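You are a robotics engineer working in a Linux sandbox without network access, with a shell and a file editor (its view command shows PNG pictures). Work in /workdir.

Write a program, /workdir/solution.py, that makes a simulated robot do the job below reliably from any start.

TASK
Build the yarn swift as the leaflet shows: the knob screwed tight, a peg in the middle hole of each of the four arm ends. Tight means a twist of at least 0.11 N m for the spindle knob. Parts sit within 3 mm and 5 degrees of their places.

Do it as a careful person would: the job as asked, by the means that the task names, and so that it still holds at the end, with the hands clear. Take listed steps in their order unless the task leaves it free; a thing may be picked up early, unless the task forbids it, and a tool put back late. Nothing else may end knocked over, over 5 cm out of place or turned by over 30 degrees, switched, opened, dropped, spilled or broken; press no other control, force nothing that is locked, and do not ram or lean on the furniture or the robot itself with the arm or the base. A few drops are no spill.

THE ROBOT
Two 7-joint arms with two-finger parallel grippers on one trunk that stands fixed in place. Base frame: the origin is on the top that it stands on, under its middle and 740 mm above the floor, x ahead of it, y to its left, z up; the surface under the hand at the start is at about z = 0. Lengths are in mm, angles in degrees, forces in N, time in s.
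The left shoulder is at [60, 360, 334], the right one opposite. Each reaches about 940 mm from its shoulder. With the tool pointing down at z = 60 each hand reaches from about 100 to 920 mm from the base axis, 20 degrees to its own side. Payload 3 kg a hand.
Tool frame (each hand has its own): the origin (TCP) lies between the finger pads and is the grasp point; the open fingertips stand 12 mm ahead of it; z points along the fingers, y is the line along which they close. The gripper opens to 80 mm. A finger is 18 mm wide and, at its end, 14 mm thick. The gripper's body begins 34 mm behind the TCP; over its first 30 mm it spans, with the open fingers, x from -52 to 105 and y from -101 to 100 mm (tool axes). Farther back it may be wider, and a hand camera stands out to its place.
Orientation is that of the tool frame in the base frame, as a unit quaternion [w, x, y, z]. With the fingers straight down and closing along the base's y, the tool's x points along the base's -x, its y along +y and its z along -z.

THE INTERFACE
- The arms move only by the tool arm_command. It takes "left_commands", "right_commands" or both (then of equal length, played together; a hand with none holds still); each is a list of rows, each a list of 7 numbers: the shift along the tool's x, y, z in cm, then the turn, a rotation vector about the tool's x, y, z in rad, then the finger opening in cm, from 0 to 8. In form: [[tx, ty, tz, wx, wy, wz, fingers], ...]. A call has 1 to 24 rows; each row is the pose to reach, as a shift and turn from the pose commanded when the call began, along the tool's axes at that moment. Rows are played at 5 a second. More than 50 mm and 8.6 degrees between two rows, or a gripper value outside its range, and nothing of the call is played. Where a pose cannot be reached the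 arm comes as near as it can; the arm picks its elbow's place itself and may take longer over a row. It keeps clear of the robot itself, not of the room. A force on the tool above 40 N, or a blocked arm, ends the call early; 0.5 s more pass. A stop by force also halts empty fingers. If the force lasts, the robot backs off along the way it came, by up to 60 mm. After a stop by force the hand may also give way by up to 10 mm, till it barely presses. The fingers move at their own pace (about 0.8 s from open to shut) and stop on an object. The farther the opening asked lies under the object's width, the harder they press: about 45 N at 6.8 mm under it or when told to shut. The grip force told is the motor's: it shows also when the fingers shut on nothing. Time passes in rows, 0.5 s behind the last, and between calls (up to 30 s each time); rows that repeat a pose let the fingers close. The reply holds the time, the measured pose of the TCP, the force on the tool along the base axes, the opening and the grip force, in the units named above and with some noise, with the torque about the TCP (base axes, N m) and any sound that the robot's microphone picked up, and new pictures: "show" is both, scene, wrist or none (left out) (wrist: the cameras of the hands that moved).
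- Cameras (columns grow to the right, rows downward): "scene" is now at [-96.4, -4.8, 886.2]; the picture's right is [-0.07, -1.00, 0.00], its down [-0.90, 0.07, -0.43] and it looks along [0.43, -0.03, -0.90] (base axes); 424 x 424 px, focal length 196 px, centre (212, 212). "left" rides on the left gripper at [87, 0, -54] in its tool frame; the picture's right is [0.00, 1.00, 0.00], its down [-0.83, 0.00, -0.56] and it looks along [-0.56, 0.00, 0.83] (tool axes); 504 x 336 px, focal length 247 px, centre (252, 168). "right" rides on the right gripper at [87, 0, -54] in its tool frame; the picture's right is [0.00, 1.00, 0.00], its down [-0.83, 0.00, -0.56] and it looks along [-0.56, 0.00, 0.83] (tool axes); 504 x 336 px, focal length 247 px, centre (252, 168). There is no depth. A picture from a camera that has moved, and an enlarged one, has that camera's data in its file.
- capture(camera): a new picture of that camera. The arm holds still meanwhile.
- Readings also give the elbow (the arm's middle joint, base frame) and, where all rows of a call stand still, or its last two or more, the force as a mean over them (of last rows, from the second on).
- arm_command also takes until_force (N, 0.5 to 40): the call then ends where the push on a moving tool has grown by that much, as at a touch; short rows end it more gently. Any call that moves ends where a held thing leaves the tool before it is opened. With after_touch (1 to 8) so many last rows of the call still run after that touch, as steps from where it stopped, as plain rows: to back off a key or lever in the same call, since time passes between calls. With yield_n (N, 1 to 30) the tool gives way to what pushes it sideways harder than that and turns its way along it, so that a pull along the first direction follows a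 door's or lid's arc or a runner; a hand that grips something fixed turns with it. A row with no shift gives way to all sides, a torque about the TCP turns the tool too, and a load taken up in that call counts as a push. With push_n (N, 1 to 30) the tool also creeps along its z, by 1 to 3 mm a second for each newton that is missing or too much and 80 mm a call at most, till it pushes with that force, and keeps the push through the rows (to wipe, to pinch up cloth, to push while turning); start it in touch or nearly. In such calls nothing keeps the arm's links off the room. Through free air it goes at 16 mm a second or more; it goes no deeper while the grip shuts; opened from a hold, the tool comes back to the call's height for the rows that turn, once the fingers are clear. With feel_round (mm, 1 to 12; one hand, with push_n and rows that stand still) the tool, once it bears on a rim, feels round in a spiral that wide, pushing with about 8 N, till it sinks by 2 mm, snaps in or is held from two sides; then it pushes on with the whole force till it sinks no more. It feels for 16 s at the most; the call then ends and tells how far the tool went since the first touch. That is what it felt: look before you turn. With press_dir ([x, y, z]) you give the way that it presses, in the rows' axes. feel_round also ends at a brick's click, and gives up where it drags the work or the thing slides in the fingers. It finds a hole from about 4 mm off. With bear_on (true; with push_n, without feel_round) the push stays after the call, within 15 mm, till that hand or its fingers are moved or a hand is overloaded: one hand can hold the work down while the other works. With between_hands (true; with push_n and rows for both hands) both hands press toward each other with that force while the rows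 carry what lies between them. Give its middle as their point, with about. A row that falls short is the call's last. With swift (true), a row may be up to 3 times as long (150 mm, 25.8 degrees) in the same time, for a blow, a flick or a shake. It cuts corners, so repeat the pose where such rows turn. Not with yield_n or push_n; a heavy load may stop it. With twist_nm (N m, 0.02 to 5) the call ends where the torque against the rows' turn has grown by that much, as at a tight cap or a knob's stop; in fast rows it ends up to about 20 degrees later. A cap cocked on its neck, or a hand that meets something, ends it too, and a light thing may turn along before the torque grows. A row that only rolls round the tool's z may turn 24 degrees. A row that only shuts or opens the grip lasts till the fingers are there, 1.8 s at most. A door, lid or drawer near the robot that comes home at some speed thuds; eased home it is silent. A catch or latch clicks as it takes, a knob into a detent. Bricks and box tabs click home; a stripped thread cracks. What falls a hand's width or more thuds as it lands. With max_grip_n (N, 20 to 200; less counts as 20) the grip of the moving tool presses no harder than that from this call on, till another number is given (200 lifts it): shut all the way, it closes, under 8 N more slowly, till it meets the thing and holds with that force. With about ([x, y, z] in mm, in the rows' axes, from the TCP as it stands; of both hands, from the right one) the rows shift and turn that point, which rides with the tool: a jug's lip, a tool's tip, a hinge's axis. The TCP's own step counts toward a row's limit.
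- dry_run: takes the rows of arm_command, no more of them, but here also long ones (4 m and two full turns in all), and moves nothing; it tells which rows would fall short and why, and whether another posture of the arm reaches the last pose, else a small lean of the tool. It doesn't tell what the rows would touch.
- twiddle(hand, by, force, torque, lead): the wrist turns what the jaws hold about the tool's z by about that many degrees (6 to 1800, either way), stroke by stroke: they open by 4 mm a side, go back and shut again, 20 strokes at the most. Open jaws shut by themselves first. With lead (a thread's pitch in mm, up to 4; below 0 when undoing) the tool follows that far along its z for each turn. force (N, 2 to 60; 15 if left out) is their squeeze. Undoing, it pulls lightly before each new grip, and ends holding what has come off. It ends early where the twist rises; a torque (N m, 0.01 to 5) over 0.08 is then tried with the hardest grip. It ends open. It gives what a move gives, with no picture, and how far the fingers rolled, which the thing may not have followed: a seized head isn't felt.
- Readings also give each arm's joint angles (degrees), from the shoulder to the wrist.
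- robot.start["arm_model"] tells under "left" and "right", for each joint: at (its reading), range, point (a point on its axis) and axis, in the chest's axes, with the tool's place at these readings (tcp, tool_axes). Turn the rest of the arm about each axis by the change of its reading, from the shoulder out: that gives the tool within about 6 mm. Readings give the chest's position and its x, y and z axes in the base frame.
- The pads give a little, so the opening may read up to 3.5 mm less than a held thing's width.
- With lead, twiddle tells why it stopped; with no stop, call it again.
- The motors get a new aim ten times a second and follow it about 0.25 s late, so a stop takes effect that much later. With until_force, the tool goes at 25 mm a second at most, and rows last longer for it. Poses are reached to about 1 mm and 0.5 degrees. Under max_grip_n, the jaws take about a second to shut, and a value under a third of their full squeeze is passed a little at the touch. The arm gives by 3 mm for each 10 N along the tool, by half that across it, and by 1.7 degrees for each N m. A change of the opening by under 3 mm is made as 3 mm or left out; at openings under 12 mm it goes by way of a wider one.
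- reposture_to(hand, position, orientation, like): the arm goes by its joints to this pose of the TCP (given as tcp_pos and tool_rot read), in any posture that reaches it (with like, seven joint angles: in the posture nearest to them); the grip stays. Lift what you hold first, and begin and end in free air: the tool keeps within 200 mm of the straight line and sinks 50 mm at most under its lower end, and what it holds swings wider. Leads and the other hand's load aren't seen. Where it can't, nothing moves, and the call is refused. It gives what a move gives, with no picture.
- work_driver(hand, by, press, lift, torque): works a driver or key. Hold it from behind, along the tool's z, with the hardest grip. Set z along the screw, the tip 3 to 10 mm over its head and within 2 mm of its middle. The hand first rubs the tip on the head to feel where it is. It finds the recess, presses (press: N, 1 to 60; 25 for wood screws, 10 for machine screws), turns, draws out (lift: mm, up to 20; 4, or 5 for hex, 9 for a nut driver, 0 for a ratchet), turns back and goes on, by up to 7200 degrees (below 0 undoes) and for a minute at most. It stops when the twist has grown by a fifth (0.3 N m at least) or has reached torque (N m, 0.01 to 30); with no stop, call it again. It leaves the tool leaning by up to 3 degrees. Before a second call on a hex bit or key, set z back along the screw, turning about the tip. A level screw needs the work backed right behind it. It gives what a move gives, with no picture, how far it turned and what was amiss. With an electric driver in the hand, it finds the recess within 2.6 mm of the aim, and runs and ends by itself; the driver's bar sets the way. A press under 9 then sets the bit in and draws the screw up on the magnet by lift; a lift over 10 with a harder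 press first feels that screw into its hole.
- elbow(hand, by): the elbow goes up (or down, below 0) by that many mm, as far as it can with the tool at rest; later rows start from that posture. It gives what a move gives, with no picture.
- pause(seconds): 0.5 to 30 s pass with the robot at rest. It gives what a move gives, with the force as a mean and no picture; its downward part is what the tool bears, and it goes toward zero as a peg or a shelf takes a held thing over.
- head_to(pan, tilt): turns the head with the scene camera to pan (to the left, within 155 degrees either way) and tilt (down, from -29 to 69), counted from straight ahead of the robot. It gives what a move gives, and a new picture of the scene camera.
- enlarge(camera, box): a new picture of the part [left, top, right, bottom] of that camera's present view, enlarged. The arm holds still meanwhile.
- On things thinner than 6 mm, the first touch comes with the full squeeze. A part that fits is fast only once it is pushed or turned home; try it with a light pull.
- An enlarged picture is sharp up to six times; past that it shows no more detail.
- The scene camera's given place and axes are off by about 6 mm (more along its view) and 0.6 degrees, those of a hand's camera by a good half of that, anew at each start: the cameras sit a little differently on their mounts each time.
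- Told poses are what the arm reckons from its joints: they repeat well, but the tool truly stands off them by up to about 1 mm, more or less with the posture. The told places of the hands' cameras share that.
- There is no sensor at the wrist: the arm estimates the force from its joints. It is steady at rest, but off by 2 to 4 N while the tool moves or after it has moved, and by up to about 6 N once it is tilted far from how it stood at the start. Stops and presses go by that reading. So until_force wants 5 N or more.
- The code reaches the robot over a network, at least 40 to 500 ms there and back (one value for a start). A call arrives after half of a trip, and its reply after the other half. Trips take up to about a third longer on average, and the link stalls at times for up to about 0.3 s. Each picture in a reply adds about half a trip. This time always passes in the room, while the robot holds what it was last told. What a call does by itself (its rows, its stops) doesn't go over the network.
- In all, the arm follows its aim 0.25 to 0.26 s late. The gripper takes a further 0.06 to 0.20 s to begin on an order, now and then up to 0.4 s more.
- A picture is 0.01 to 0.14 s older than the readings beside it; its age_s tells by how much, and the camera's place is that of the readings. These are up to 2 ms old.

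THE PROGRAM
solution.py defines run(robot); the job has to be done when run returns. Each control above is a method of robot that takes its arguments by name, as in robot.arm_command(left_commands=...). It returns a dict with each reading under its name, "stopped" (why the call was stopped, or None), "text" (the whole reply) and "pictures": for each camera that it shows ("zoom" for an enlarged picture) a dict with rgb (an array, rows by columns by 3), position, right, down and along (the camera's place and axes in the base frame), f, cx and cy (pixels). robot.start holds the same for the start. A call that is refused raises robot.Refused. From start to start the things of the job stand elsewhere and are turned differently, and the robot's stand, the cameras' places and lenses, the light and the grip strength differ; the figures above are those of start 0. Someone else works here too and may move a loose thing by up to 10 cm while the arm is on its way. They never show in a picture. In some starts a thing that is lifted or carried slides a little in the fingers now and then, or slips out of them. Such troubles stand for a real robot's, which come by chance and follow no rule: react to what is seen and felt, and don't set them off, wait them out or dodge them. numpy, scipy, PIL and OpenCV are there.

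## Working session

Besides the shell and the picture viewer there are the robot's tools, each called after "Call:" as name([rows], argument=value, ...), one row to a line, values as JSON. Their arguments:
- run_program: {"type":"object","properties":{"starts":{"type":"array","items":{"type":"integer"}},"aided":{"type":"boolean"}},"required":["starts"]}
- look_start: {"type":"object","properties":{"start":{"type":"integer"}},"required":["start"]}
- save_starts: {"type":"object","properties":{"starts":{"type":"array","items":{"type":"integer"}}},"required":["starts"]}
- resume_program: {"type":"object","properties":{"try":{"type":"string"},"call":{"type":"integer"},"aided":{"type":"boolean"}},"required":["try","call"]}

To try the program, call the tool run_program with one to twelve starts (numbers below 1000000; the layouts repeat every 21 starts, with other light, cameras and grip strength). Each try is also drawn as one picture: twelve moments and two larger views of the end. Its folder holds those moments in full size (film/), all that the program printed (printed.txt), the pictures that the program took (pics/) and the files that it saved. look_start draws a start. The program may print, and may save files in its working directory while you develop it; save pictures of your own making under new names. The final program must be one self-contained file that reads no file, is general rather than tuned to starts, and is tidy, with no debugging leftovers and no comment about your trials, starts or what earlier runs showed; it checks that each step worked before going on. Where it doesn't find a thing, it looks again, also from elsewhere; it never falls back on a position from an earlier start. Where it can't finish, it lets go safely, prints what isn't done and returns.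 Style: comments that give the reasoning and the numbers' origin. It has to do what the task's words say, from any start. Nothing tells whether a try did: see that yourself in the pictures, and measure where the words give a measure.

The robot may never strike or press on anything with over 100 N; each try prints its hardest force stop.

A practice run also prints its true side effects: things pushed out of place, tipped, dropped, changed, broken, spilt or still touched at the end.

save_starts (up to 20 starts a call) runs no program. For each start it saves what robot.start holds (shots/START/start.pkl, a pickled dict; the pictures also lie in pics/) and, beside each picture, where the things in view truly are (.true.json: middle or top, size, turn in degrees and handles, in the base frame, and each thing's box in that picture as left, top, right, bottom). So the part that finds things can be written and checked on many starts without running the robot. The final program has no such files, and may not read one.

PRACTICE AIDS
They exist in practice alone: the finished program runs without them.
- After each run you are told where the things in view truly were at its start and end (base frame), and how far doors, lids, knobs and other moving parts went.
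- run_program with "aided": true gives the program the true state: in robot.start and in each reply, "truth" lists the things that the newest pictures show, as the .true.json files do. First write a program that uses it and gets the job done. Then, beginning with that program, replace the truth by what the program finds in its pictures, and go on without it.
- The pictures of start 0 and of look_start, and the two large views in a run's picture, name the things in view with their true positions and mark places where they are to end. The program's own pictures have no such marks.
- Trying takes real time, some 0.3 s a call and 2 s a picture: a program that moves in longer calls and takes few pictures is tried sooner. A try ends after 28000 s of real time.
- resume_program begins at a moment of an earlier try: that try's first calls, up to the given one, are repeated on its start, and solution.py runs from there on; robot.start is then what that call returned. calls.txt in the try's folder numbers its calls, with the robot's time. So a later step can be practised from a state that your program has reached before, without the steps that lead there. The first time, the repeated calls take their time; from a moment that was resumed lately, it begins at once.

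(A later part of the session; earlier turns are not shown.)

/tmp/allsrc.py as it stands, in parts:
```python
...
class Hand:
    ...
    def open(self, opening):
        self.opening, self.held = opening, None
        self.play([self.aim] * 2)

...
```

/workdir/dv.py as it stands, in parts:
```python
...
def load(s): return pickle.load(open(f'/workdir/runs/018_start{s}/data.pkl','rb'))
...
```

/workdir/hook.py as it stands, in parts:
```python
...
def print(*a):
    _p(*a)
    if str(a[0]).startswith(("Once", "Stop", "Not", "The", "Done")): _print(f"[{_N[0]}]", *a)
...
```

View /workdir/start0/pics/000_scene.png

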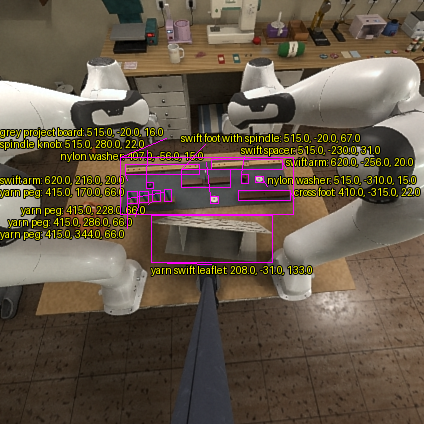

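```bash
cd /workdir && tail -c +5000 runs/019_start0/trace.txt | cut -c1-220; python3 - <<'E'
import json
for s in (0,1,2,4,5,6,7,8,9):
    try:
        L=json.load(open(f'/workdir/shots/{s}/pics/000_scene.true.json'))['things']
    except Exception as e: print(s,e); continue
    print(s, '; '.join(f"{t['name'].split()[-1]} {[round(v) for v in t['centre']]} y{round(t.get('yaw',0))} t{round(t.get('tilt',0))}" for t in L if t['name'] in ('swift arm','nylon washer','spindle knob','swift foot with spindle')))
E
```

```text
20.9] yaw 90.2 tilt 0.3
[429] Once more: there is no way to take the washer as it lies.
[436] survey lost: ['washer']
[448] examine washer [554.8 -53.   15.1] yaw -0.0 tilt 0.0 moved [ 101.6 -111.8    0.1] lost []
[454] examine arm [ 619.4 -300.4   20.9] yaw 90.3 tilt 0.3 moved [-1.5  0.4 -0.4] lost ['washer']
[455]   plan right cost 0.2 open 40 pick [ 619.3 -268.4   30.    90.4   33.8   -0.2] place [ 619.9 -268.    29.    90.2   34.    -0. ]
[457]   confirm [ 0.4 -0.6  0.9]
[462]   confirm [ 0.3  0.6 -0.5]
[463]   grasped 27.6 [36.8, 40.5, -21.1, 112.9, -27.1, 43.6, -48.9]
[466]   in hand [ 0.1 -0.2 -0.3] [ 0.  -0.2 -0.1] q 0.67
[470]   put down arm [ 620.9 -299.3   21.6] yaw 90.4 tilt 0.2
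[470] Once more: there is no way to take the washer as it lies.
[477] survey lost: ['washer']
[489] examine washer [554.9 -53.7  14.9] yaw 0.0 tilt 0.0 moved [ 102.  -113.8    0. ] lost []
[495] examine arm [ 620.1 -299.4   20.7] yaw 90.3 tilt 0.2 moved [-1.4  0.2 -1.1] lost ['washer']
[496]   plan right cost 0.2 open 40 pick [ 619.9 -267.4   29.8   90.2   33.8    0.2] place [ 619.9 -268.    29.    90.1   34.     0. ]
[498]   confirm [ 0.6 -0.7  1. ]
[505]   confirm [-0.3  0.7 -0.5]
[506]   grasped 27.6 [19.7, 38.3, -3.3, 111.7, -42.3, 48.8, -39.6]
[509]   in hand [-0.  -0.4  0. ] [0.1 0.2 0. ] q 0.89
[513]   put down arm [ 620.3 -300.1   21.1] yaw 90.3 tilt 0.1
[513] Once more: there is no way to take the washer as it lies.
[520] survey lost: ['washer']
[531] examine washer [554.8 -53.5  15. ] yaw -0.0 tilt 0.0 moved [ 102.2 -114.3    0. ] lost []
[537] examine arm [ 619.7 -299.9   21. ] yaw 90.3 tilt 0.1 moved [-1.5  0.4 -0.8] lost ['washer']
[538]   plan right cost 0.2 open 40 pick [ 619.5 -268.    30.1   90.2   33.9    0.1] place [ 620.  -268.    29.    90.1   34.    -0. ]
[540]   confirm [ 0.7 -0.8  0.7]
[547]   confirm [-0.   0.8 -0.3]
[548]   grasped 27.6 [3.1, 39.6, 14.4, 110.4, -53.6, 55.7, -34.2]
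[551]   in hand [-0.3 -0.4  0.4] [-0.2  0.3 -0.1] q 0.90
[555]   put down arm [ 620.5 -299.7   20.9] yaw 90.3 tilt 0.3
[555] Once more: there is no way to take the washer as it lies.
[562] survey lost: ['washer']
[574] examine washer [554.2 -52.7  15. ] yaw -0.0 tilt 0.0 moved [ 101.  -112.1   -0.1] lost []
[580] examine arm [ 619.7 -299.5   21.1] yaw 90.3 tilt 0.3 moved [-1.4  0.4 -0.5] lost ['washer']
[581]   plan right cost 0.2 open 40 pick [ 619.5 -267.5   30.2   90.1   33.9    0.3] place [ 619.9 -268.    29.    90.1   34.    -0. ]
[583]   confirm [ 0.5 -1.   0.8]
[586]   confirm [ 0.1  0.5 -0.6]
[587]   grasped 27.6 [-13.9, 45.2, 33.9, 109.0, -66.1, 65.6, -28.7]
[590]   in hand [-0.2 -0.5  0.5] [0.1 0.3 0. ] q 0.86
[594]   put down arm [ 620.  -300.    20.7] yaw 90.2 tilt 0.2
[594] Once more: there is no way to take the washer as it lies.
[601] survey lost: ['washer']
[613] examine washer [554.4 -53.1  15.1] yaw -0.0 tilt 0.0 moved [ 100.9 -111.9    0.1] lost []
[619] examine arm [ 619.8 -299.4   20.8] yaw 90.2 tilt 0.2 moved [-1.3  0.7 -0.8] lost ['washer']
[620]   plan right cost 0.2 open 40 pick [ 619.6 -267.4   29.8   90.1   33.9    0.2] place [ 620.  -268.    29.    90.1   34.    -0. ]
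[622]   confirm [ 0.5 -0.8  0.8]
[625]   confirm [ 0.   0.4 -0.5]
[626]   grasped 27.6 [-120.5, -50.8, 136.6, 113.7, 2.4, 40.0, -67.8]
[629]   in hand [-0.1 -0.8  0. ] [-0.2  0.1  0. ] q 0.81
[633]   put down arm [ 621.1 -298.8   20.8] yaw 89.9 tilt 0.3
[633] Once more: there is no way to take the washer as it lies.
[640] survey lost: ['washer']
[652] examine washer [554.2 -52.3  15. ] yaw 0.0 tilt 0.0 moved [ 100.6 -111.1   -0. ] lost []
[658] examine arm [ 620.5 -298.8   20.8] yaw 90.0 tilt 0.4 moved [-1.1  0.6 -0.7] lost ['washer']
[659]   plan right cost 0.2 open 40 pick [ 620.4 -266.8   29.9   89.8   33.8    0.4] place [ 619.9 -268.    29.    90.1   34.    -0. ]
[661]   confirm [ 0.4 -0.9  0.9]
[664]   confirm [-0.1  0.9 -0.4]
[665]   grasped 27.6 [-22.3, 50.5, 44.0, 108.1, -72.5, 72.3, -26.9]
[668]   in hand [ 0.3 -0.7  0. ] [-0.1  0.7  0. ] q 0.93
[672]   put down arm [ 620.5 -299.6   21.2] yaw 89.8 tilt 0.3
[672] Once more: there is no way to take the washer as it lies.
[672] Stopped: a step has failed eight times.
0 arm [620, -256, 20] y90 t0; washer [515, -310, 15] y90 t0; arm [620, 216, 20] y90 t180; washer [407, -56, 15] y-30 t0; knob [515, 280, 22] y90 t0; spindle [515, -20, 67] y90 t0
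1 arm [651, -310, 20] y75 t0; washer [515, -360, 15] y90 t0; arm [620, 166, 20] y90 t180; washer [377, -107, 15] y89 t0; knob [353, 222, 12] y-62 t16; spindle [515, -70, 67] y90 t0
2 arm [601, -375, 20] y83 t0; washer [515, -310, 15] y90 t0; arm [620, 216, 20] y90 t180; washer [294, 239, 4] y-50 t0; knob [474, 273, 22] y5 t0; spindle [515, -20, 67] y90 t0
4 arm [627, -354, 20] y76 t0; washer [515, -310, 15] y90 t0; arm [620, 216, 20] y90 t180; washer [324, 155, 4] y0 t0; knob [515, 280, 22] y90 t0; spindle [515, -20, 67] y90 t0
5 arm [645, -274, 20] y80 t0; washer [515, -310, 15] y90 t0; arm [620, 216, 20] y90 t180; washer [319, -105, 4] y-86 t0; knob [515, 280, 22] y90 t0; spindle [515, -20, 67] y90 t0
6 arm [662, -204, 20] y-81 t0; washer [515, -310, 15] y90 t0; arm [620, 216, 20] y90 t180; washer [286, 413, 4] y-173 t0; knob [515, 280, 22] y90 t0; spindle [515, -20, 67] y90 t0
7 arm [573, -312, 20] y87 t0; washer [515, -310, 15] y90 t0; arm [620, 216, 20] y90 t180; washer [374, 68, 15] y-98 t0; knob [481, 288, 22] y-122 t0; spindle [515, -20, 67] y90 t0
8 arm [592, -300, 20] y95 t0; washer [515, -260, 15] y90 t0; arm [620, 266, 20] y90 t180; washer [362, 474, 13] y-114 t28; knob [515, 330, 22] y90 t0; spindle [515, 30, 67] y90 t0
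9 arm [620, -256, 20] y90 t0; washer [515, -310, 15] y90 t0; arm [620, 216, 20] y90 t180; washer [437, 17, 15] y-168 t0; knob [515, 280, 22] y90 t0; spindle [515, -20, 67] y90 t0
```

View /workdir/runs/019_start0/film.png

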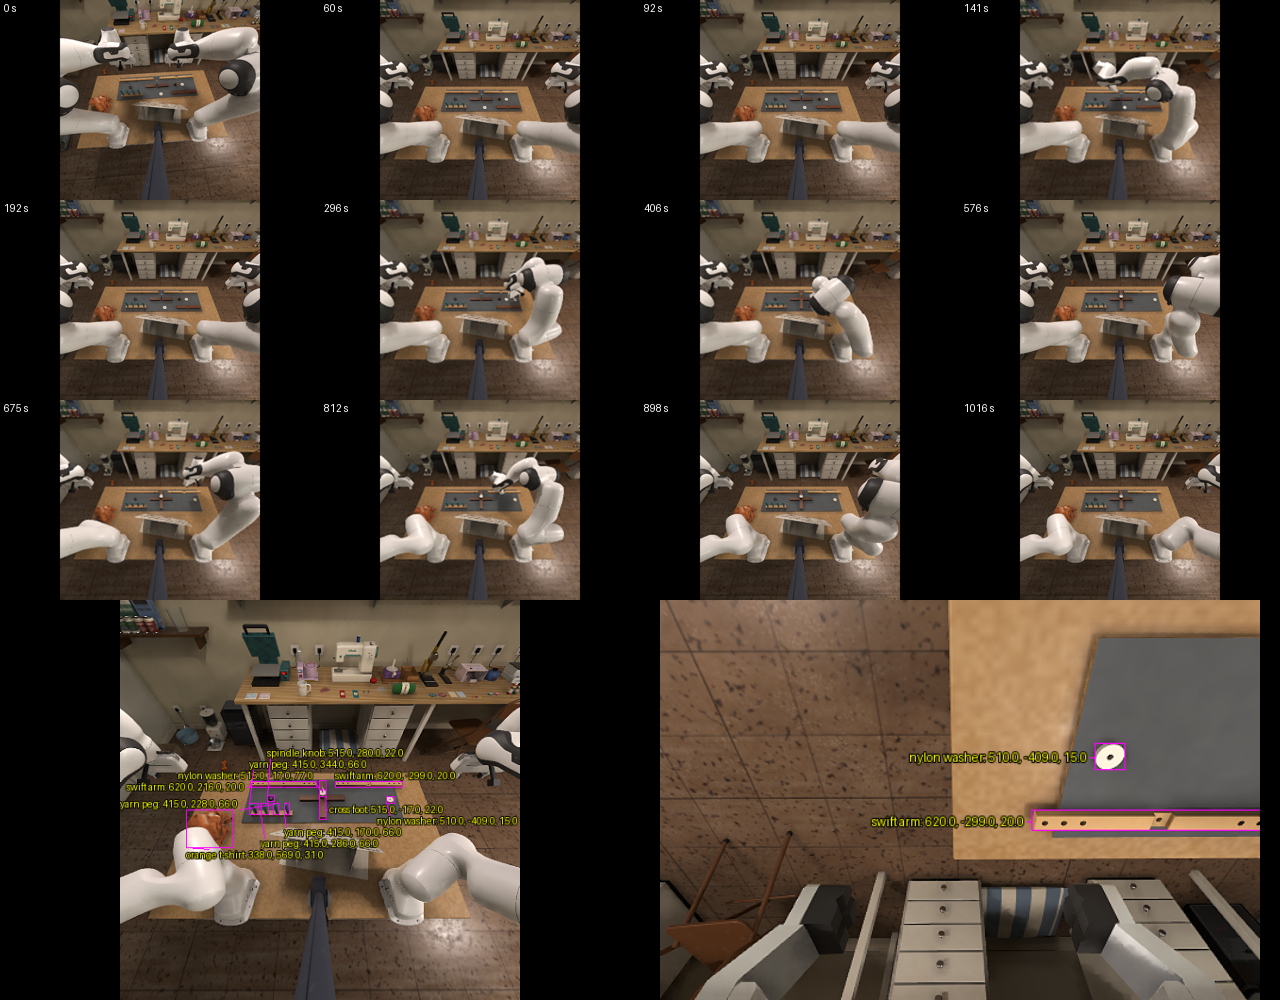

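```bash
cd /workdir && for r in 011 012 013 014 015; do echo "== $r"; wc -l runs/${r}_start0/printed.txt; done; tail -n 45 runs/013_start0/printed.txt | cut -c1-200; echo; tail -n 30 runs/014_start0/printed.txt | cut -c1-200
```

```text
== 011
156 runs/011_start0/printed.txt
== 012
99 runs/012_start0/printed.txt
== 013
34 runs/013_start0/printed.txt
== 014
89 runs/014_start0/printed.txt
== 015
143 runs/015_start0/printed.txt
clock: 389.5
left_tcp_pos: [509.0, -15.1, 124.8]
left_tool_rot: [0.003, 0.774, 0.633, -0.01]
left_contact_force: [-0.5, 1.6, 3.2]
left_mean force: [-0.44, 1.52, 3.24]
left_torque: [-0.11, -0.08, 0.07]
left_grip_width: 51.6
left_finger_force: 0.2
left_joint angles: [12.7, 26.4, 27.1, 119.5, -17.1, 37.9, -50.4]
fingers rolled: 271.0
strokes: 4
stopped: the twist at the wrist rose to the torque asked for
STOPPED the twist at the wrist rose to the torque asked for {'stopped': 'the twist at the wrist rose to the torque asked for', 'clock': 389.5, 'fingers rolled': 271.0, 'strokes': 4}
{'name': 'swift arm', 'centre': [509.0, -15.0, 90.0], 'size': [400.0, 28.0, 18.0], 'yaw': -29.0, 'tilt': 0, 'foot_top_z': [81.0, 99.0]}
{'name': 'swift arm', 'centre': [509.0, -15.0, 90.0], 'size': [400.0, 28.0, 18.0], 'yaw': -118.0, 'tilt': 180, 'foot_top_z': [81.0, 99.0]}
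{'name': 'spindle knob', 'centre': [509.0, -15.0, 119.0], 'size': [34.0, 33.0, 21.0], 'yaw': 169.0, 'tilt': 0, 'foot_top_z': [108.0, 129.0]}
{'name': 'swift foot with spindle', 'centre': [509.0, -15.0, 67.0], 'size': [260.0, 34.0, 111.0], 'yaw': -76.0, 'tilt': 0, 'foot_top_z': [11.0, 122.0]}
clock: 404.8
left_tcp_pos: [509.4, -14.5, 124.6]
left_tool_rot: [0.003, 0.918, 0.396, -0.01]
left_contact_force: [1.4, -1.4, -0.1]
left_mean force: [1.5, -1.45, -0.1]
left_torque: [0.23, 0.07, 0.03]
left_grip_width: 51.6
left_finger_force: 0.1
left_joint angles: [7.1, 28.0, 32.8, 118.9, -21.8, 39.3, -79.4]
fingers rolled: 24.0
strokes: 2
stopped: the twist at the wrist rose to the torque asked for
STOPPED the twist at the wrist rose to the torque asked for {'stopped': 'the twist at the wrist rose to the torque asked for', 'clock': 404.8, 'fingers rolled': 24.0, 'strokes': 2}
{'name': 'swift arm', 'centre': [509.0, -15.0, 90.0], 'size': [400.0, 28.0, 18.0], 'yaw': -56.0, 'tilt': 0, 'foot_top_z': [81.0, 99.0]}
{'name': 'swift arm', 'centre': [509.0, -15.0, 90.0], 'size': [400.0, 28.0, 18.0], 'yaw': -145.0, 'tilt': 180, 'foot_top_z': [81.0, 99.0]}
{'name': 'spindle knob', 'centre': [509.0, -15.0, 119.0], 'size': [34.0, 33.0, 21.0], 'yaw': 136.0, 'tilt': 0, 'foot_top_z': [108.0, 129.0]}
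{'name': 'swift foot with spindle', 'centre': [509.0, -15.0, 67.0], 'size': [260.0, 34.0, 111.0], 'yaw': -107.0, 'tilt': 0, 'foot_top_z': [11.0, 122.0]}

 [508.9 -15.4 121.1] [509.2, -15.8, 125.2] F [0.2, -0.4, 9.7] T [0.09, 0.05, 0.18] 33.1 
      knob [509.0, -16.0, 119.0] -88.0 foot [509.0, -16.0, 67.0] 33.0 rel -121.0 []
 [508.9 -15.4 121.1] [509.4, -15.6, 125.2] F [1.8, -1.0, 10.7] T [0.11, 0.08, 0.34] 33.1 
      knob [509.0, -15.0, 119.0] -92.0 foot [509.0, -15.0, 67.0] 30.0 rel -122.0 []
 [508.9 -15.4 121.1] [508.8, -15.9, 125.2] F [-1.0, -0.7, 10.7] T [0.3, 0.21, 0.24] 33.1 
      knob [509.0, -16.0, 119.0] -96.0 foot [509.0, -16.0, 67.0] 25.0 rel -121.0 []
 [508.9 -15.4 121.1] [509.3, -15.7, 125.2] F [-0.3, 1.4, 11.2] T [-0.05, 0.12, 0.14] 33.1 
      knob [509.0, -16.0, 119.0] -100.0 foot [509.0, -16.0, 67.0] 21.0 rel -121.0 []
 [508.9 -15.4 121.1] [509.2, -15.7, 125.2] F [-1.3, 0.7, 10.7] T [0.14, 0.29, 0.36] 33.1 
      knob [509.0, -16.0, 119.0] -104.0 foot [509.0, -16.0, 67.0] 17.0 rel -121.0 []
 [508.9 -15.4 121.1] [509.6, -15.9, 125.2] F [1.2, -0.9, 13.0] T [0.1, 0.01, 0.17] 33.1 
      knob [510.0, -16.0, 119.0] -108.0 foot [510.0, -16.0, 67.0] 13.0 rel -121.0 []
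 [508.9 -15.4 121.1] [509.4, -16.2, 125.2] F [0.4, -2.8, 10.9] T [0.41, 0.25, 0.37] 33.1 
      knob [509.0, -16.0, 119.0] -112.0 foot [509.0, -16.0, 67.0] 10.0 rel -122.0 []
 [508.9 -15.4 121.1] [509.7, -15.9, 125.2] F [-0.2, 1.3, 10.0] T [0.04, 0.2, 0.29] 33.1 
      knob [509.0, -15.0, 119.0] -116.0 foot [509.0, -15.0, 67.0] 5.0 rel -121.0 []
 [508.9 -15.4 121.1] [509.1, -16.2, 125.2] F [-2.4, 0.2, 12.7] T [0.12, 0.06, 0.25] 33.1 
      knob [509.0, -16.0, 119.0] -120.0 foot [509.0, -16.0, 67.0] 1.0 rel -121.0 []
 [508.9 -15.4 121.1] [509.4, -16.2, 125.2] F [-2.6, -0.6, 12.7] T [0.14, -0.08, 0.32] 33.1 
      knob [509.0, -16.0, 119.0] -124.0 foot [509.0, -16.0, 67.0] -2.0 rel -122.0 []
 [508.9 -15.4 121.1] [509.7, -16.0, 125.2] F [0.1, 1.2, 10.0] T [0.06, 0.11, 0.36] 33.1 
      knob [509.0, -16.0, 119.0] -128.0 foot [509.0, -16.0, 67.0] -6.0 rel -122.0 []
 [508.9 -15.4 121.1] [509.3, -16.2, 125.2] F [-1.8, 1.9, 11.1] T [0.06, -0.03, 0.23] 33.1 
      knob [509.0, -16.0, 119.0] -132.0 foot [509.0, -16.0, 67.0] -11.0 rel -121.0 []
 [508.9 -15.4 121.1] [509.3, -16.2, 125.2] F [-0.7, 1.4, 14.4] T [0.05, 0.2, 0.14] 33.1 
      knob [509.0, -16.0, 119.0] -136.0 foot [509.0, -16.0, 67.0] -15.0 rel -121.0 []
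 [508.9 -15.4 121.1] [509.6, -16.0, 125.2] F [-2.2, 1.3, 9.6] T [0.04, -0.02, 0.31] 33.1 
      knob [509.0, -16.0, 119.0] -140.0 foot [509.0, -16.0, 67.0] -18.0 rel -122.0 []
 [508.9 -15.4 121.1] [509.8, -16.0, 125.2] F [-0.3, 0.3, 9.0] T [0.11, 0.2, 0.32] 33.1 
      knob [510.0, -16.0, 119.0] -144.0 foot [510.0, -16.0, 67.0] -23.0 rel -121.0 []
```

```bash
cd /workdir && ls runs/002_start0/pics runs/003_start0/pics | head -60; ls /tmp/*.png | head -30
```

```text
runs/002_start0/pics:
000_left.json
000_left.png
000_right.json
000_right.png
000_scene.json
000_scene.png
001_zoom.json
001_zoom.png
002_zoom.json
002_zoom.png
003_zoom.json
003_zoom.png
004_zoom.json
004_zoom.png
005_zoom.json
005_zoom.png

runs/003_start0/pics:
000_left.json
000_left.png
000_right.json
000_right.png
000_scene.json
000_scene.png
005_left.json
005_left.png
007_left.json
007_left.png
008_zoom.json
008_zoom.png
009_zoom.json
009_zoom.png
010_zoom.json
010_zoom.png
011_zoom.json
011_zoom.png
012_zoom.json
012_zoom.png
/tmp/a.png
/tmp/b.png
/tmp/c.png
```

```bash
cd /workdir && head -n 60 runs/014_start0/printed.txt | cut -c1-130 | paste - - | cut -c1-200; echo; head -n 60 runs/015_start0/printed.txt | cut -c1-130; python3 - <<'E'
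from PIL import Image
ims=[Image.open(f'/workdir/runs/002_start0/pics/00{i}_zoom.png') for i in range(1,6)]
print([i.size for i in ims])
M=Image.new('RGB',(424*3,424*2))
for k,i in enumerate(ims): M.paste(i,(k%3*424,k//3*424))
M.save('/tmp/a.png')
E
```

```text
 [508.9 -15.4 126.1] [509.3, -14.6, 125.8] F [0.2, 0.5, 2.9] T [-0.07, -0.03, 0.04] 51.6 	grip [508.9 -15.4 126.1] [509.3, -15.3, 126.3] F [0.5, -0.2, 3.5] T [-0.04, 0.11, 0.06] 33.1 
      knob [510.0, -15.0, 119.0] 89.0 foot [510.0, -15.0, 67.0] 85.0 rel 4.0 []	 [508.9 -15.4 121.1] [509.7, -15.4, 126.3] F [-2.8, 3.3, 13.3] T [-0.05, 0.2, 0.03] 33.1 
      knob [510.0, -15.0, 119.0] 89.0 foot [510.0, -15.0, 67.0] 85.0 rel 4.0 []	 [508.9 -15.4 121.1] [509.4, -15.3, 126.2] F [-0.3, 3.4, 11.7] T [0.08, 0.13, 0.1] 33.1 
      knob [510.0, -15.0, 119.0] 74.0 foot [510.0, -15.0, 67.0] 85.0 rel -11.0 []	 [508.9 -15.4 121.1] [509.5, -15.3, 126.1] F [-2.1, 3.5, 11.2] T [-0.08, -0.02, 0.07] 33.1 
      knob [510.0, -15.0, 119.0] 59.0 foot [510.0, -15.0, 67.0] 85.0 rel -26.0 []	 [508.9 -15.4 121.1] [509.7, -15.3, 126.1] F [-1.7, 1.9, 14.1] T [0.18, 0.06, 0.05] 33.1 
      knob [510.0, -15.0, 119.0] 44.0 foot [510.0, -15.0, 67.0] 85.0 rel -41.0 []	 [508.9 -15.4 121.1] [509.6, -15.3, 126.0] F [1.1, 4.1, 12.7] T [-0.12, 0.54, 0.09] 33.1 
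      knob [510.0, -15.0, 119.0] 29.0 foot [510.0, -15.0, 67.0] 85.0 rel -56.0 []	 [508.9 -15.4 121.1] [509.8, -15.3, 125.9] F [-1.6, 4.3, 13.2] T [0.07, 0.31, 0.09] 33.1 
      knob [510.0, -15.0, 119.0] 14.0 foot [510.0, -15.0, 67.0] 85.0 rel -71.0 []	 [508.9 -15.4 121.1] [509.8, -15.4, 125.9] F [1.2, 2.5, 12.8] T [0.1, 0.34, -0.01] 33.1 
      knob [510.0, -15.0, 119.0] -1.0 foot [510.0, -15.0, 67.0] 85.0 rel -86.0 []	 [508.9 -15.4 121.1] [509.8, -15.4, 125.9] F [-1.8, 3.6, 12.6] T [0.21, 0.09, 0.19] 33.1 
      knob [510.0, -15.0, 119.0] -5.0 foot [510.0, -15.0, 67.0] 85.0 rel -90.0 []	 [508.9 -15.4 121.1] [509.6, -15.4, 125.9] F [-0.9, -0.9, 13.7] T [0.46, 0.27, 0.16] 33.1 
      knob [509.0, -15.0, 119.0] -9.0 foot [510.0, -15.0, 67.0] 85.0 rel -94.0 []	 [508.9 -15.4 121.1] [509.5, -15.4, 125.9] F [-1.0, 2.6, 9.7] T [0.16, 0.1, 0.02] 33.1 
      knob [509.0, -15.0, 119.0] -13.0 foot [509.0, -15.0, 67.0] 85.0 rel -98.0 []	 [508.9 -15.4 121.1] [509.8, -15.5, 125.8] F [-0.4, 1.4, 13.1] T [0.58, 0.03, 0.17] 33.1 
      knob [510.0, -15.0, 119.0] -17.0 foot [510.0, -15.0, 67.0] 85.0 rel -102.0 []	 [508.9 -15.4 121.1] [509.8, -15.4, 125.7] F [-2.4, 2.9, 12.6] T [0.32, 0.15, 0.11] 33.1 
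      knob [510.0, -15.0, 119.0] -21.0 foot [510.0, -16.0, 67.0] 85.0 rel -106.0 []	 [508.9 -15.4 121.1] [509.5, -15.4, 125.7] F [1.7, 3.6, 9.5] T [0.15, -0.01, 0.13] 33.1 
      knob [509.0, -15.0, 119.0] -25.0 foot [510.0, -15.0, 67.0] 85.0 rel -110.0 []	 [508.9 -15.4 121.1] [509.6, -15.4, 125.7] F [0.1, 0.1, 11.0] T [0.46, -0.09, 0.09] 33.1 
      knob [509.0, -15.0, 119.0] -29.0 foot [510.0, -16.0, 67.0] 84.0 rel -113.0 []	 [508.9 -15.4 121.1] [509.6, -15.5, 125.7] F [2.0, 0.7, 10.3] T [0.39, 0.04, 0.12] 33.1 
      knob [509.0, -16.0, 119.0] -33.0 foot [510.0, -16.0, 67.0] 84.0 rel -117.0 []	 [508.9 -15.4 121.1] [509.7, -15.5, 125.6] F [1.0, 1.8, 11.4] T [0.25, 0.29, 0.39] 33.1 
      knob [510.0, -16.0, 119.0] -37.0 foot [510.0, -16.0, 67.0] 84.0 rel -121.0 []	 [508.9 -15.4 121.1] [509.2, -16.0, 125.3] F [-1.8, -1.0, 10.3] T [0.49, -0.03, 0.32] 33.1 
      knob [509.0, -16.0, 119.0] -41.0 foot [509.0, -16.0, 67.0] 81.0 rel -122.0 []	 [508.9 -15.4 121.1] [508.9, -15.7, 125.3] F [-1.1, 0.0, 10.2] T [0.44, 0.17, 0.31] 33.1 
      knob [509.0, -16.0, 119.0] -45.0 foot [509.0, -16.0, 67.0] 77.0 rel -122.0 []	 [508.9 -15.4 121.1] [508.9, -15.6, 125.3] F [-1.1, 0.1, 12.4] T [0.45, 0.09, 0.33] 33.1 
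      knob [509.0, -16.0, 119.0] -48.0 foot [509.0, -16.0, 67.0] 73.0 rel -121.0 []	 [508.9 -15.4 121.1] [509.2, -15.7, 125.3] F [-1.1, 1.8, 10.9] T [0.39, 0.1, 0.31] 33.1 
      knob [509.0, -16.0, 119.0] -53.0 foot [509.0, -16.0, 67.0] 69.0 rel -122.0 []	 [508.9 -15.4 121.1] [509.4, -16.1, 125.3] F [-0.4, 0.3, 9.9] T [0.39, 0.02, 0.32] 33.1 
      knob [509.0, -16.0, 119.0] -56.0 foot [509.0, -16.0, 67.0] 65.0 rel -121.0 []	 [508.9 -15.4 121.1] [509.4, -15.4, 125.3] F [-0.8, 0.0, 10.1] T [0.33, 0.22, 0.21] 33.1 
      knob [509.0, -15.0, 119.0] -60.0 foot [509.0, -15.0, 67.0] 61.0 rel -121.0 []	 [508.9 -15.4 121.1] [509.3, -15.4, 125.3] F [0.8, 0.7, 12.1] T [0.44, 0.07, 0.35] 33.1 
      knob [509.0, -15.0, 119.0] -65.0 foot [509.0, -15.0, 67.0] 57.0 rel -122.0 []	 [508.9 -15.4 121.1] [509.0, -15.8, 125.3] F [-1.0, 1.1, 10.3] T [0.28, 0.08, 0.19] 33.1 
      knob [509.0, -16.0, 119.0] -69.0 foot [509.0, -16.0, 67.0] 53.0 rel -122.0 []	 [508.9 -15.4 121.1] [509.3, -15.6, 125.2] F [-1.8, 1.3, 12.4] T [0.09, 0.05, 0.3] 33.1 
      knob [509.0, -16.0, 119.0] -72.0 foot [509.0, -16.0, 67.0] 49.0 rel -121.0 []	 [508.9 -15.4 121.1] [509.3, -15.6, 125.2] F [-0.5, 1.1, 11.6] T [0.23, 0.13, 0.39] 33.1 
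      knob [509.0, -16.0, 119.0] -77.0 foot [509.0, -16.0, 67.0] 45.0 rel -122.0 []	 [508.9 -15.4 121.1] [509.2, -15.7, 125.2] F [-0.9, 1.3, 10.7] T [0.08, 0.14, 0.24] 33.1 
      knob [509.0, -16.0, 119.0] -81.0 foot [509.0, -16.0, 67.0] 41.0 rel -122.0 []	 [508.9 -15.4 121.1] [509.5, -15.7, 125.2] F [2.7, -1.1, 10.2] T [0.16, 0.21, 0.23] 33.1 
      knob [510.0, -16.0, 119.0] -84.0 foot [510.0, -16.0, 67.0] 37.0 rel -121.0 []	 [508.9 -15.4 121.1] [509.2, -15.8, 125.2] F [0.2, -0.4, 9.7] T [0.09, 0.05, 0.18] 33.1 

 [508.9 -15.4 126.1] [508.8, -15.2, 126.1] F [0.5, -0.8, 3.2] T [0.1, 0.0, 0.03] 51.6 
grip [508.9 -15.4 126.1] [508.8, -15.1, 126.1] F [0.6, -1.1, 3.3] T [0.07, 0.03, 0.02] 33.1 
       [('spindle kn', [509.0, -15.0, 119.0], 89.0, 0), ('swift foot', [509.0, -15.0, 67.0], 85.0, 0)] []
 [508.9 -15.4 115.1] [509.9, -15.1, 126.1] F [-5.5, 5.8, 26.1] T [0.04, 0.12, -0.01] 33.1 
       [('spindle kn', [510.0, -16.0, 119.0], 89.0, 0), ('swift foot', [510.0, -16.0, 67.0], 85.0, 1)] []
 [508.9 -15.4 115.1] [510.6, -15.1, 125.3] F [-3.3, 6.0, 24.4] T [0.1, 0.28, 0.08] 33.1 
       [('spindle kn', [510.0, -16.0, 119.0], -21.0, 0), ('swift foot', [510.0, -16.0, 67.0], 85.0, 0)] []
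 [508.9 -15.4 115.1] [510.7, -15.2, 125.3] F [-4.5, 7.5, 22.6] T [0.07, 0.16, 0.33] 33.1 
       [('spindle kn', [510.0, -16.0, 119.0], -24.0, 0), ('swift foot', [510.0, -16.0, 67.0], 85.0, 0)] []
 [508.9 -15.4 115.1] [510.7, -15.2, 125.3] F [-3.9, 4.2, 23.9] T [0.24, 0.24, 0.24] 33.1 
       [('spindle kn', [510.0, -16.0, 119.0], -27.0, 0), ('swift foot', [510.0, -16.0, 67.0], 85.0, 0)] []
 [508.9 -15.4 115.1] [510.7, -15.3, 125.3] F [-3.8, 4.2, 25.2] T [0.28, 0.2, 0.2] 33.1 
       [('spindle kn', [510.0, -16.0, 119.0], -29.0, 0), ('swift foot', [510.0, -16.0, 67.0], 85.0, 0)] []
 [508.9 -15.4 115.1] [510.7, -15.4, 125.3] F [-4.6, 6.4, 25.5] T [0.18, 0.09, 0.21] 33.1 
       [('spindle kn', [510.0, -16.0, 119.0], -33.0, 0), ('swift foot', [510.0, -16.0, 67.0], 85.0, 0)] []
 [508.9 -15.4 115.1] [510.7, -15.4, 125.3] F [-1.3, 5.1, 25.2] T [0.16, 0.18, 0.26] 33.1 
       [('spindle kn', [510.0, -16.0, 119.0], -35.0, 0), ('swift foot', [510.0, -16.0, 67.0], 85.0, 0)] []
 [508.9 -15.4 115.1] [510.7, -15.5, 125.1] F [-0.8, 3.3, 24.7] T [0.23, 0.24, 0.43] 33.1 
       [('spindle kn', [510.0, -16.0, 119.0], -37.0, 0), ('swift foot', [510.0, -16.0, 67.0], 84.0, 0)] []
 [508.9 -15.4 115.1] [510.6, -15.7, 124.5] F [-0.3, 4.5, 23.5] T [0.2, 0.3, 0.43] 33.1 
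       [('spindle kn', [510.0, -16.0, 119.0], -37.0, 0), ('swift foot', [510.0, -16.0, 67.0], 84.0, 0)] []
 [508.9 -15.4 115.1] [510.3, -15.8, 124.1] F [2.0, 1.3, 20.3] T [0.26, 0.17, 0.32] 32.9 
       [('spindle kn', [510.0, -16.0, 119.0], -37.0, 0), ('swift foot', [510.0, -16.0, 67.0], 84.0, 0)] []
 [508.9 -15.4 115.1] [510.6, -15.8, 123.6] F [0.3, 0.2, 19.3] T [0.31, 0.0, 0.33] 32.6 
       [('spindle kn', [510.0, -16.0, 119.0], -38.0, 0), ('swift foot', [510.0, -16.0, 67.0], 84.0, 0)] []
 [508.9 -15.4 115.1] [510.5, -15.9, 123.1] F [-0.2, -0.1, 16.5] T [0.24, -0.04, 0.38] 32.4 
       [('spindle kn', [510.0, -16.0, 119.0], -38.0, 0), ('swift foot', [510.0, -16.0, 67.0], 84.0, 0)] []
 [508.9 -15.4 125.1] [509.5, -15.0, 124.8] F [1.5, -1.3, 0.7] T [0.13, 0.11, 0.1] 32.2 
grip [508.9 -15.4 125.1] [508.7, -14.9, 124.7] F [0.0, -0.2, 1.7] T [-0.01, 0.0, 0.03] 50.2 
 [508.9 -15.4 235.1] [508.9, -13.9, 235.2] F [0.8, 0.8, 1.1] T [0.04, -0.01, 0.09] 50.2 
 [450. 250. 240.] [448.9, 250.8, 238.5] F [-0.4, -0.2, 0.8] T [0.06, -0.16, 0.1] 50.2 
 [450. 250. 240.] [448.6, 250.7, 237.8] F [1.9, -1.7, 2.7] T [0.17, 0.17, 0.15] 50.2 
 [405. 343. 200.] [403.2, 343.4, 197.6] F [0.6, -1.5, 2.3] T [0.28, -0.04, 0.08] 36.2 
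 [405. 343. 200.] [405.3, 343.0, 199.6] F [-1.8, 0.4, 1.3] T [-0.07, -0.22, -0.03] 36.2 
 [405. 343.  92.] [405.4, 342.3, 92.0] F [-0.2, -0.8, 3.3] T [0.07, -0.07, 0.14] 36.2 
 [405. 343.  92.] [404.6, 343.2, 91.9] F [-0.5, 0.8, 3.0] T [-0.02, -0.08, 0.09] 36.2 
grip [405. 343.  92.] [404.7, 343.0, 91.9] F [-1.2, 1.0, 2.5] T [-0.08, -0.14, 0.1] 14.9 
 [405. 343.  94.] [404.6, 342.7, 93.7] F [-1.4, 0.8, 0.7] T [-0.03, -0.11, 0.03] 14.9 
 [405. 343.  97.] [404.8, 343.3, 96.3] F [-0.3, -0.1, -0.4] T [0.11, 0.02, 0.0] 14.9 
 [405. 343. 102.] [404.6, 343.1, 101.3] F [1.0, 0.4, 1.3] T [0.02, 0.0, -0.12] 14.9 
 [405. 343. 110.] [405.2, 343.3, 109.4] F [0.7, -0.8, 1.0] T [0.15, 0.04, -0.01] 14.9 
 [405. 343. 215.] [404.8, 343.5, 214.1] F [-0.3, -0.9, 2.3] T [0.21, -0.17, -0.01] 14.9 
 [409.4 103.7 215. ] [410.1, 104.1, 215.8] F [-0.3, 0.9, 2.5] T [-0.12, 0.0, 0.08] 14.9 
 [409.4 103.7 180. ] [410.2, 104.4, 181.2] F [1.7, 1.1, 1.9] T [-0.12, 0.11, 0.11] 14.9 
 [409.4 103.7 180. ] [409.3, 103.7, 179.8] F [0.8, 1.3, 2.2] T [-0.06, 0.09, 0.1] 14.9 
 [409.4 103.7 177. ] [409.1, 103.7, 176.8] F [1.4, 2.4, 0.1] T [-0.27, 0.07, 0.22] 14.9 
       [('swift arm', [509.0, -15.0, 90.0], 130.0, 0), ('swift arm', [509.0, -15.0, 90.0], 40.0, 180)] []
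 [409.4 103.7 175. ] [409.1, 103.7, 174.9] F [0.6, -0.4, -0.3] T [0.15, -0.02, 0.12] 14.9 
       [('swift arm', [509.0, -15.0, 90.0], 130.0, 0), ('swift arm', [509.0, -15.0, 90.0], 40.0, 180)] []
 [409.4 103.7 173. ] [409.2, 103.8, 172.8] F [0.0, 0.2, 1.7] T [0.03, -0.03, 0.11] 14.9 
       [('swift arm', [509.0, -15.0, 90.0], 130.0, 0), ('swift arm', [509.0, -15.0, 90.0], 40.0, 180)] []
 [409.4 103.7 171. ] [409.1, 103.7, 171.3] F [-0.1, 0.6, 0.3] T [0.04, 0.04, 0.06] 14.9 
       [('swift arm', [509.0, -15.0, 90.0], 130.0, 0), ('swift arm', [509.0, -15.0, 90.0], 40.0, 180)] []
 [409.4 103.7 169. ] [409.1, 103.6, 169.1] F [0.0, 1.7, 1.4] T [-0.05, -0.07, 0.11] 14.9 
       [('swift arm', [509.0, -15.0, 90.0], 130.0, 0), ('swift arm', [509.0, -15.0, 90.0], 40.0, 180)] []
 [409.4 103.7 167. ] [409.0, 103.4, 167.2] F [-0.3, -0.1, 1.1] T [0.08, -0.14, 0.16] 14.9 
       [('swift arm', [509.0, -15.0, 90.0], 130.0, 0), ('swift arm', [509.0, -15.0, 90.0], 40.0, 180)] []
 [409.4 103.7 165. ] [409.0, 103.8, 165.2] F [0.7, 0.2, 1.0] T [0.08, -0.01, 0.12] 14.9 
       [('swift arm', [509.0, -15.0, 90.0], 130.0, 0), ('swift arm', [509.0, -15.0, 90.0], 40.0, 180)] []
 [409.4 103.7 163. ] [408.9, 103.7, 162.9] F [0.7, 1.2, 0.2] T [-0.05, 0.0, 0.17] 14.9 
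[(424, 424), (424, 424), (424, 424), (424, 424), (424, 424)]
```

View /tmp/a.png

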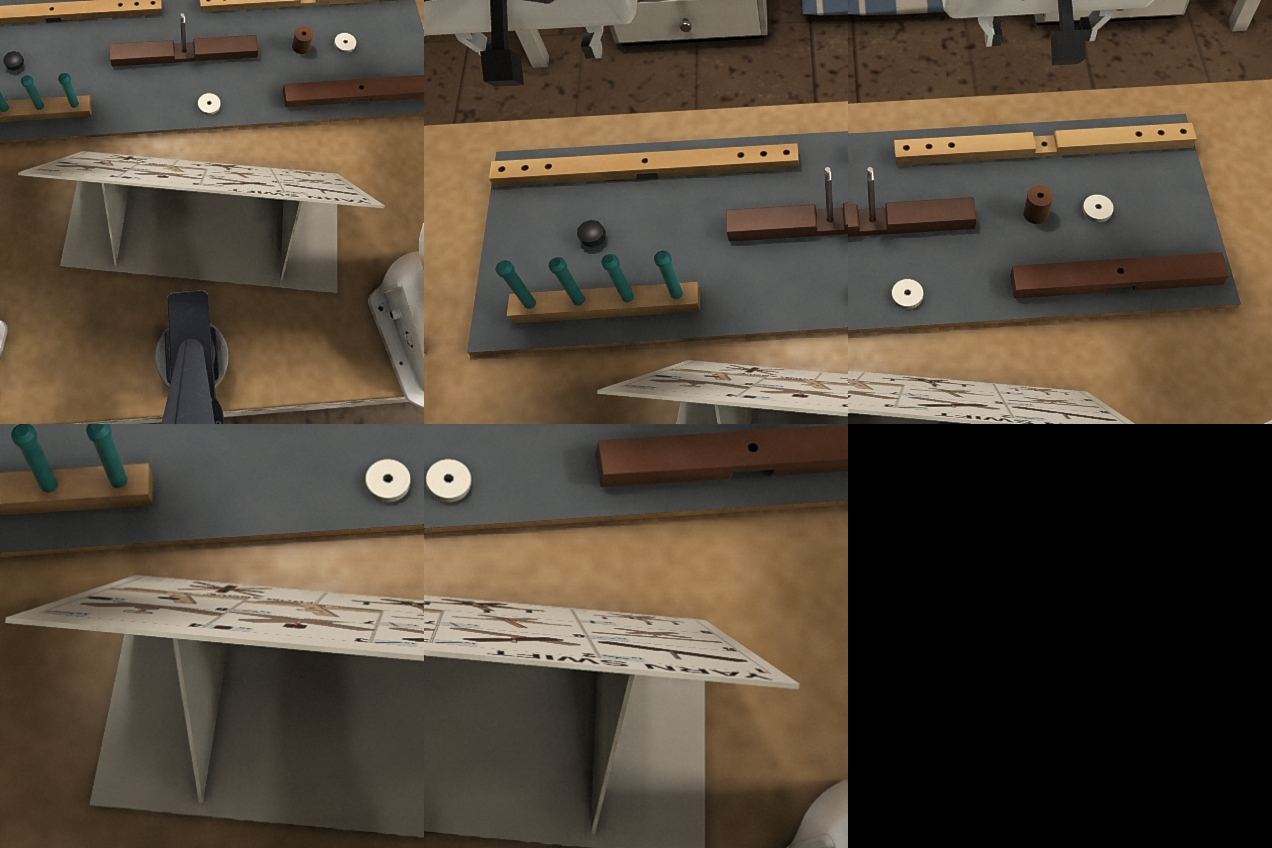

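```bash
cd /workdir && python3 - <<'E'
from PIL import Image
import glob
fs=sorted(glob.glob('/workdir/runs/003_start0/pics/*_zoom.png'))
ims=[Image.open(f) for f in fs]
print(len(ims),[i.size for i in ims])
M=Image.new('RGB',(504*3,336*((len(ims)+2)//3)))
for k,i in enumerate(ims): M.paste(i,(k%3*504,k//3*336))
M.save('/tmp/a.png')
E
```

```text
5 [(504, 336), (504, 336), (504, 336), (504, 336), (504, 336)]
```

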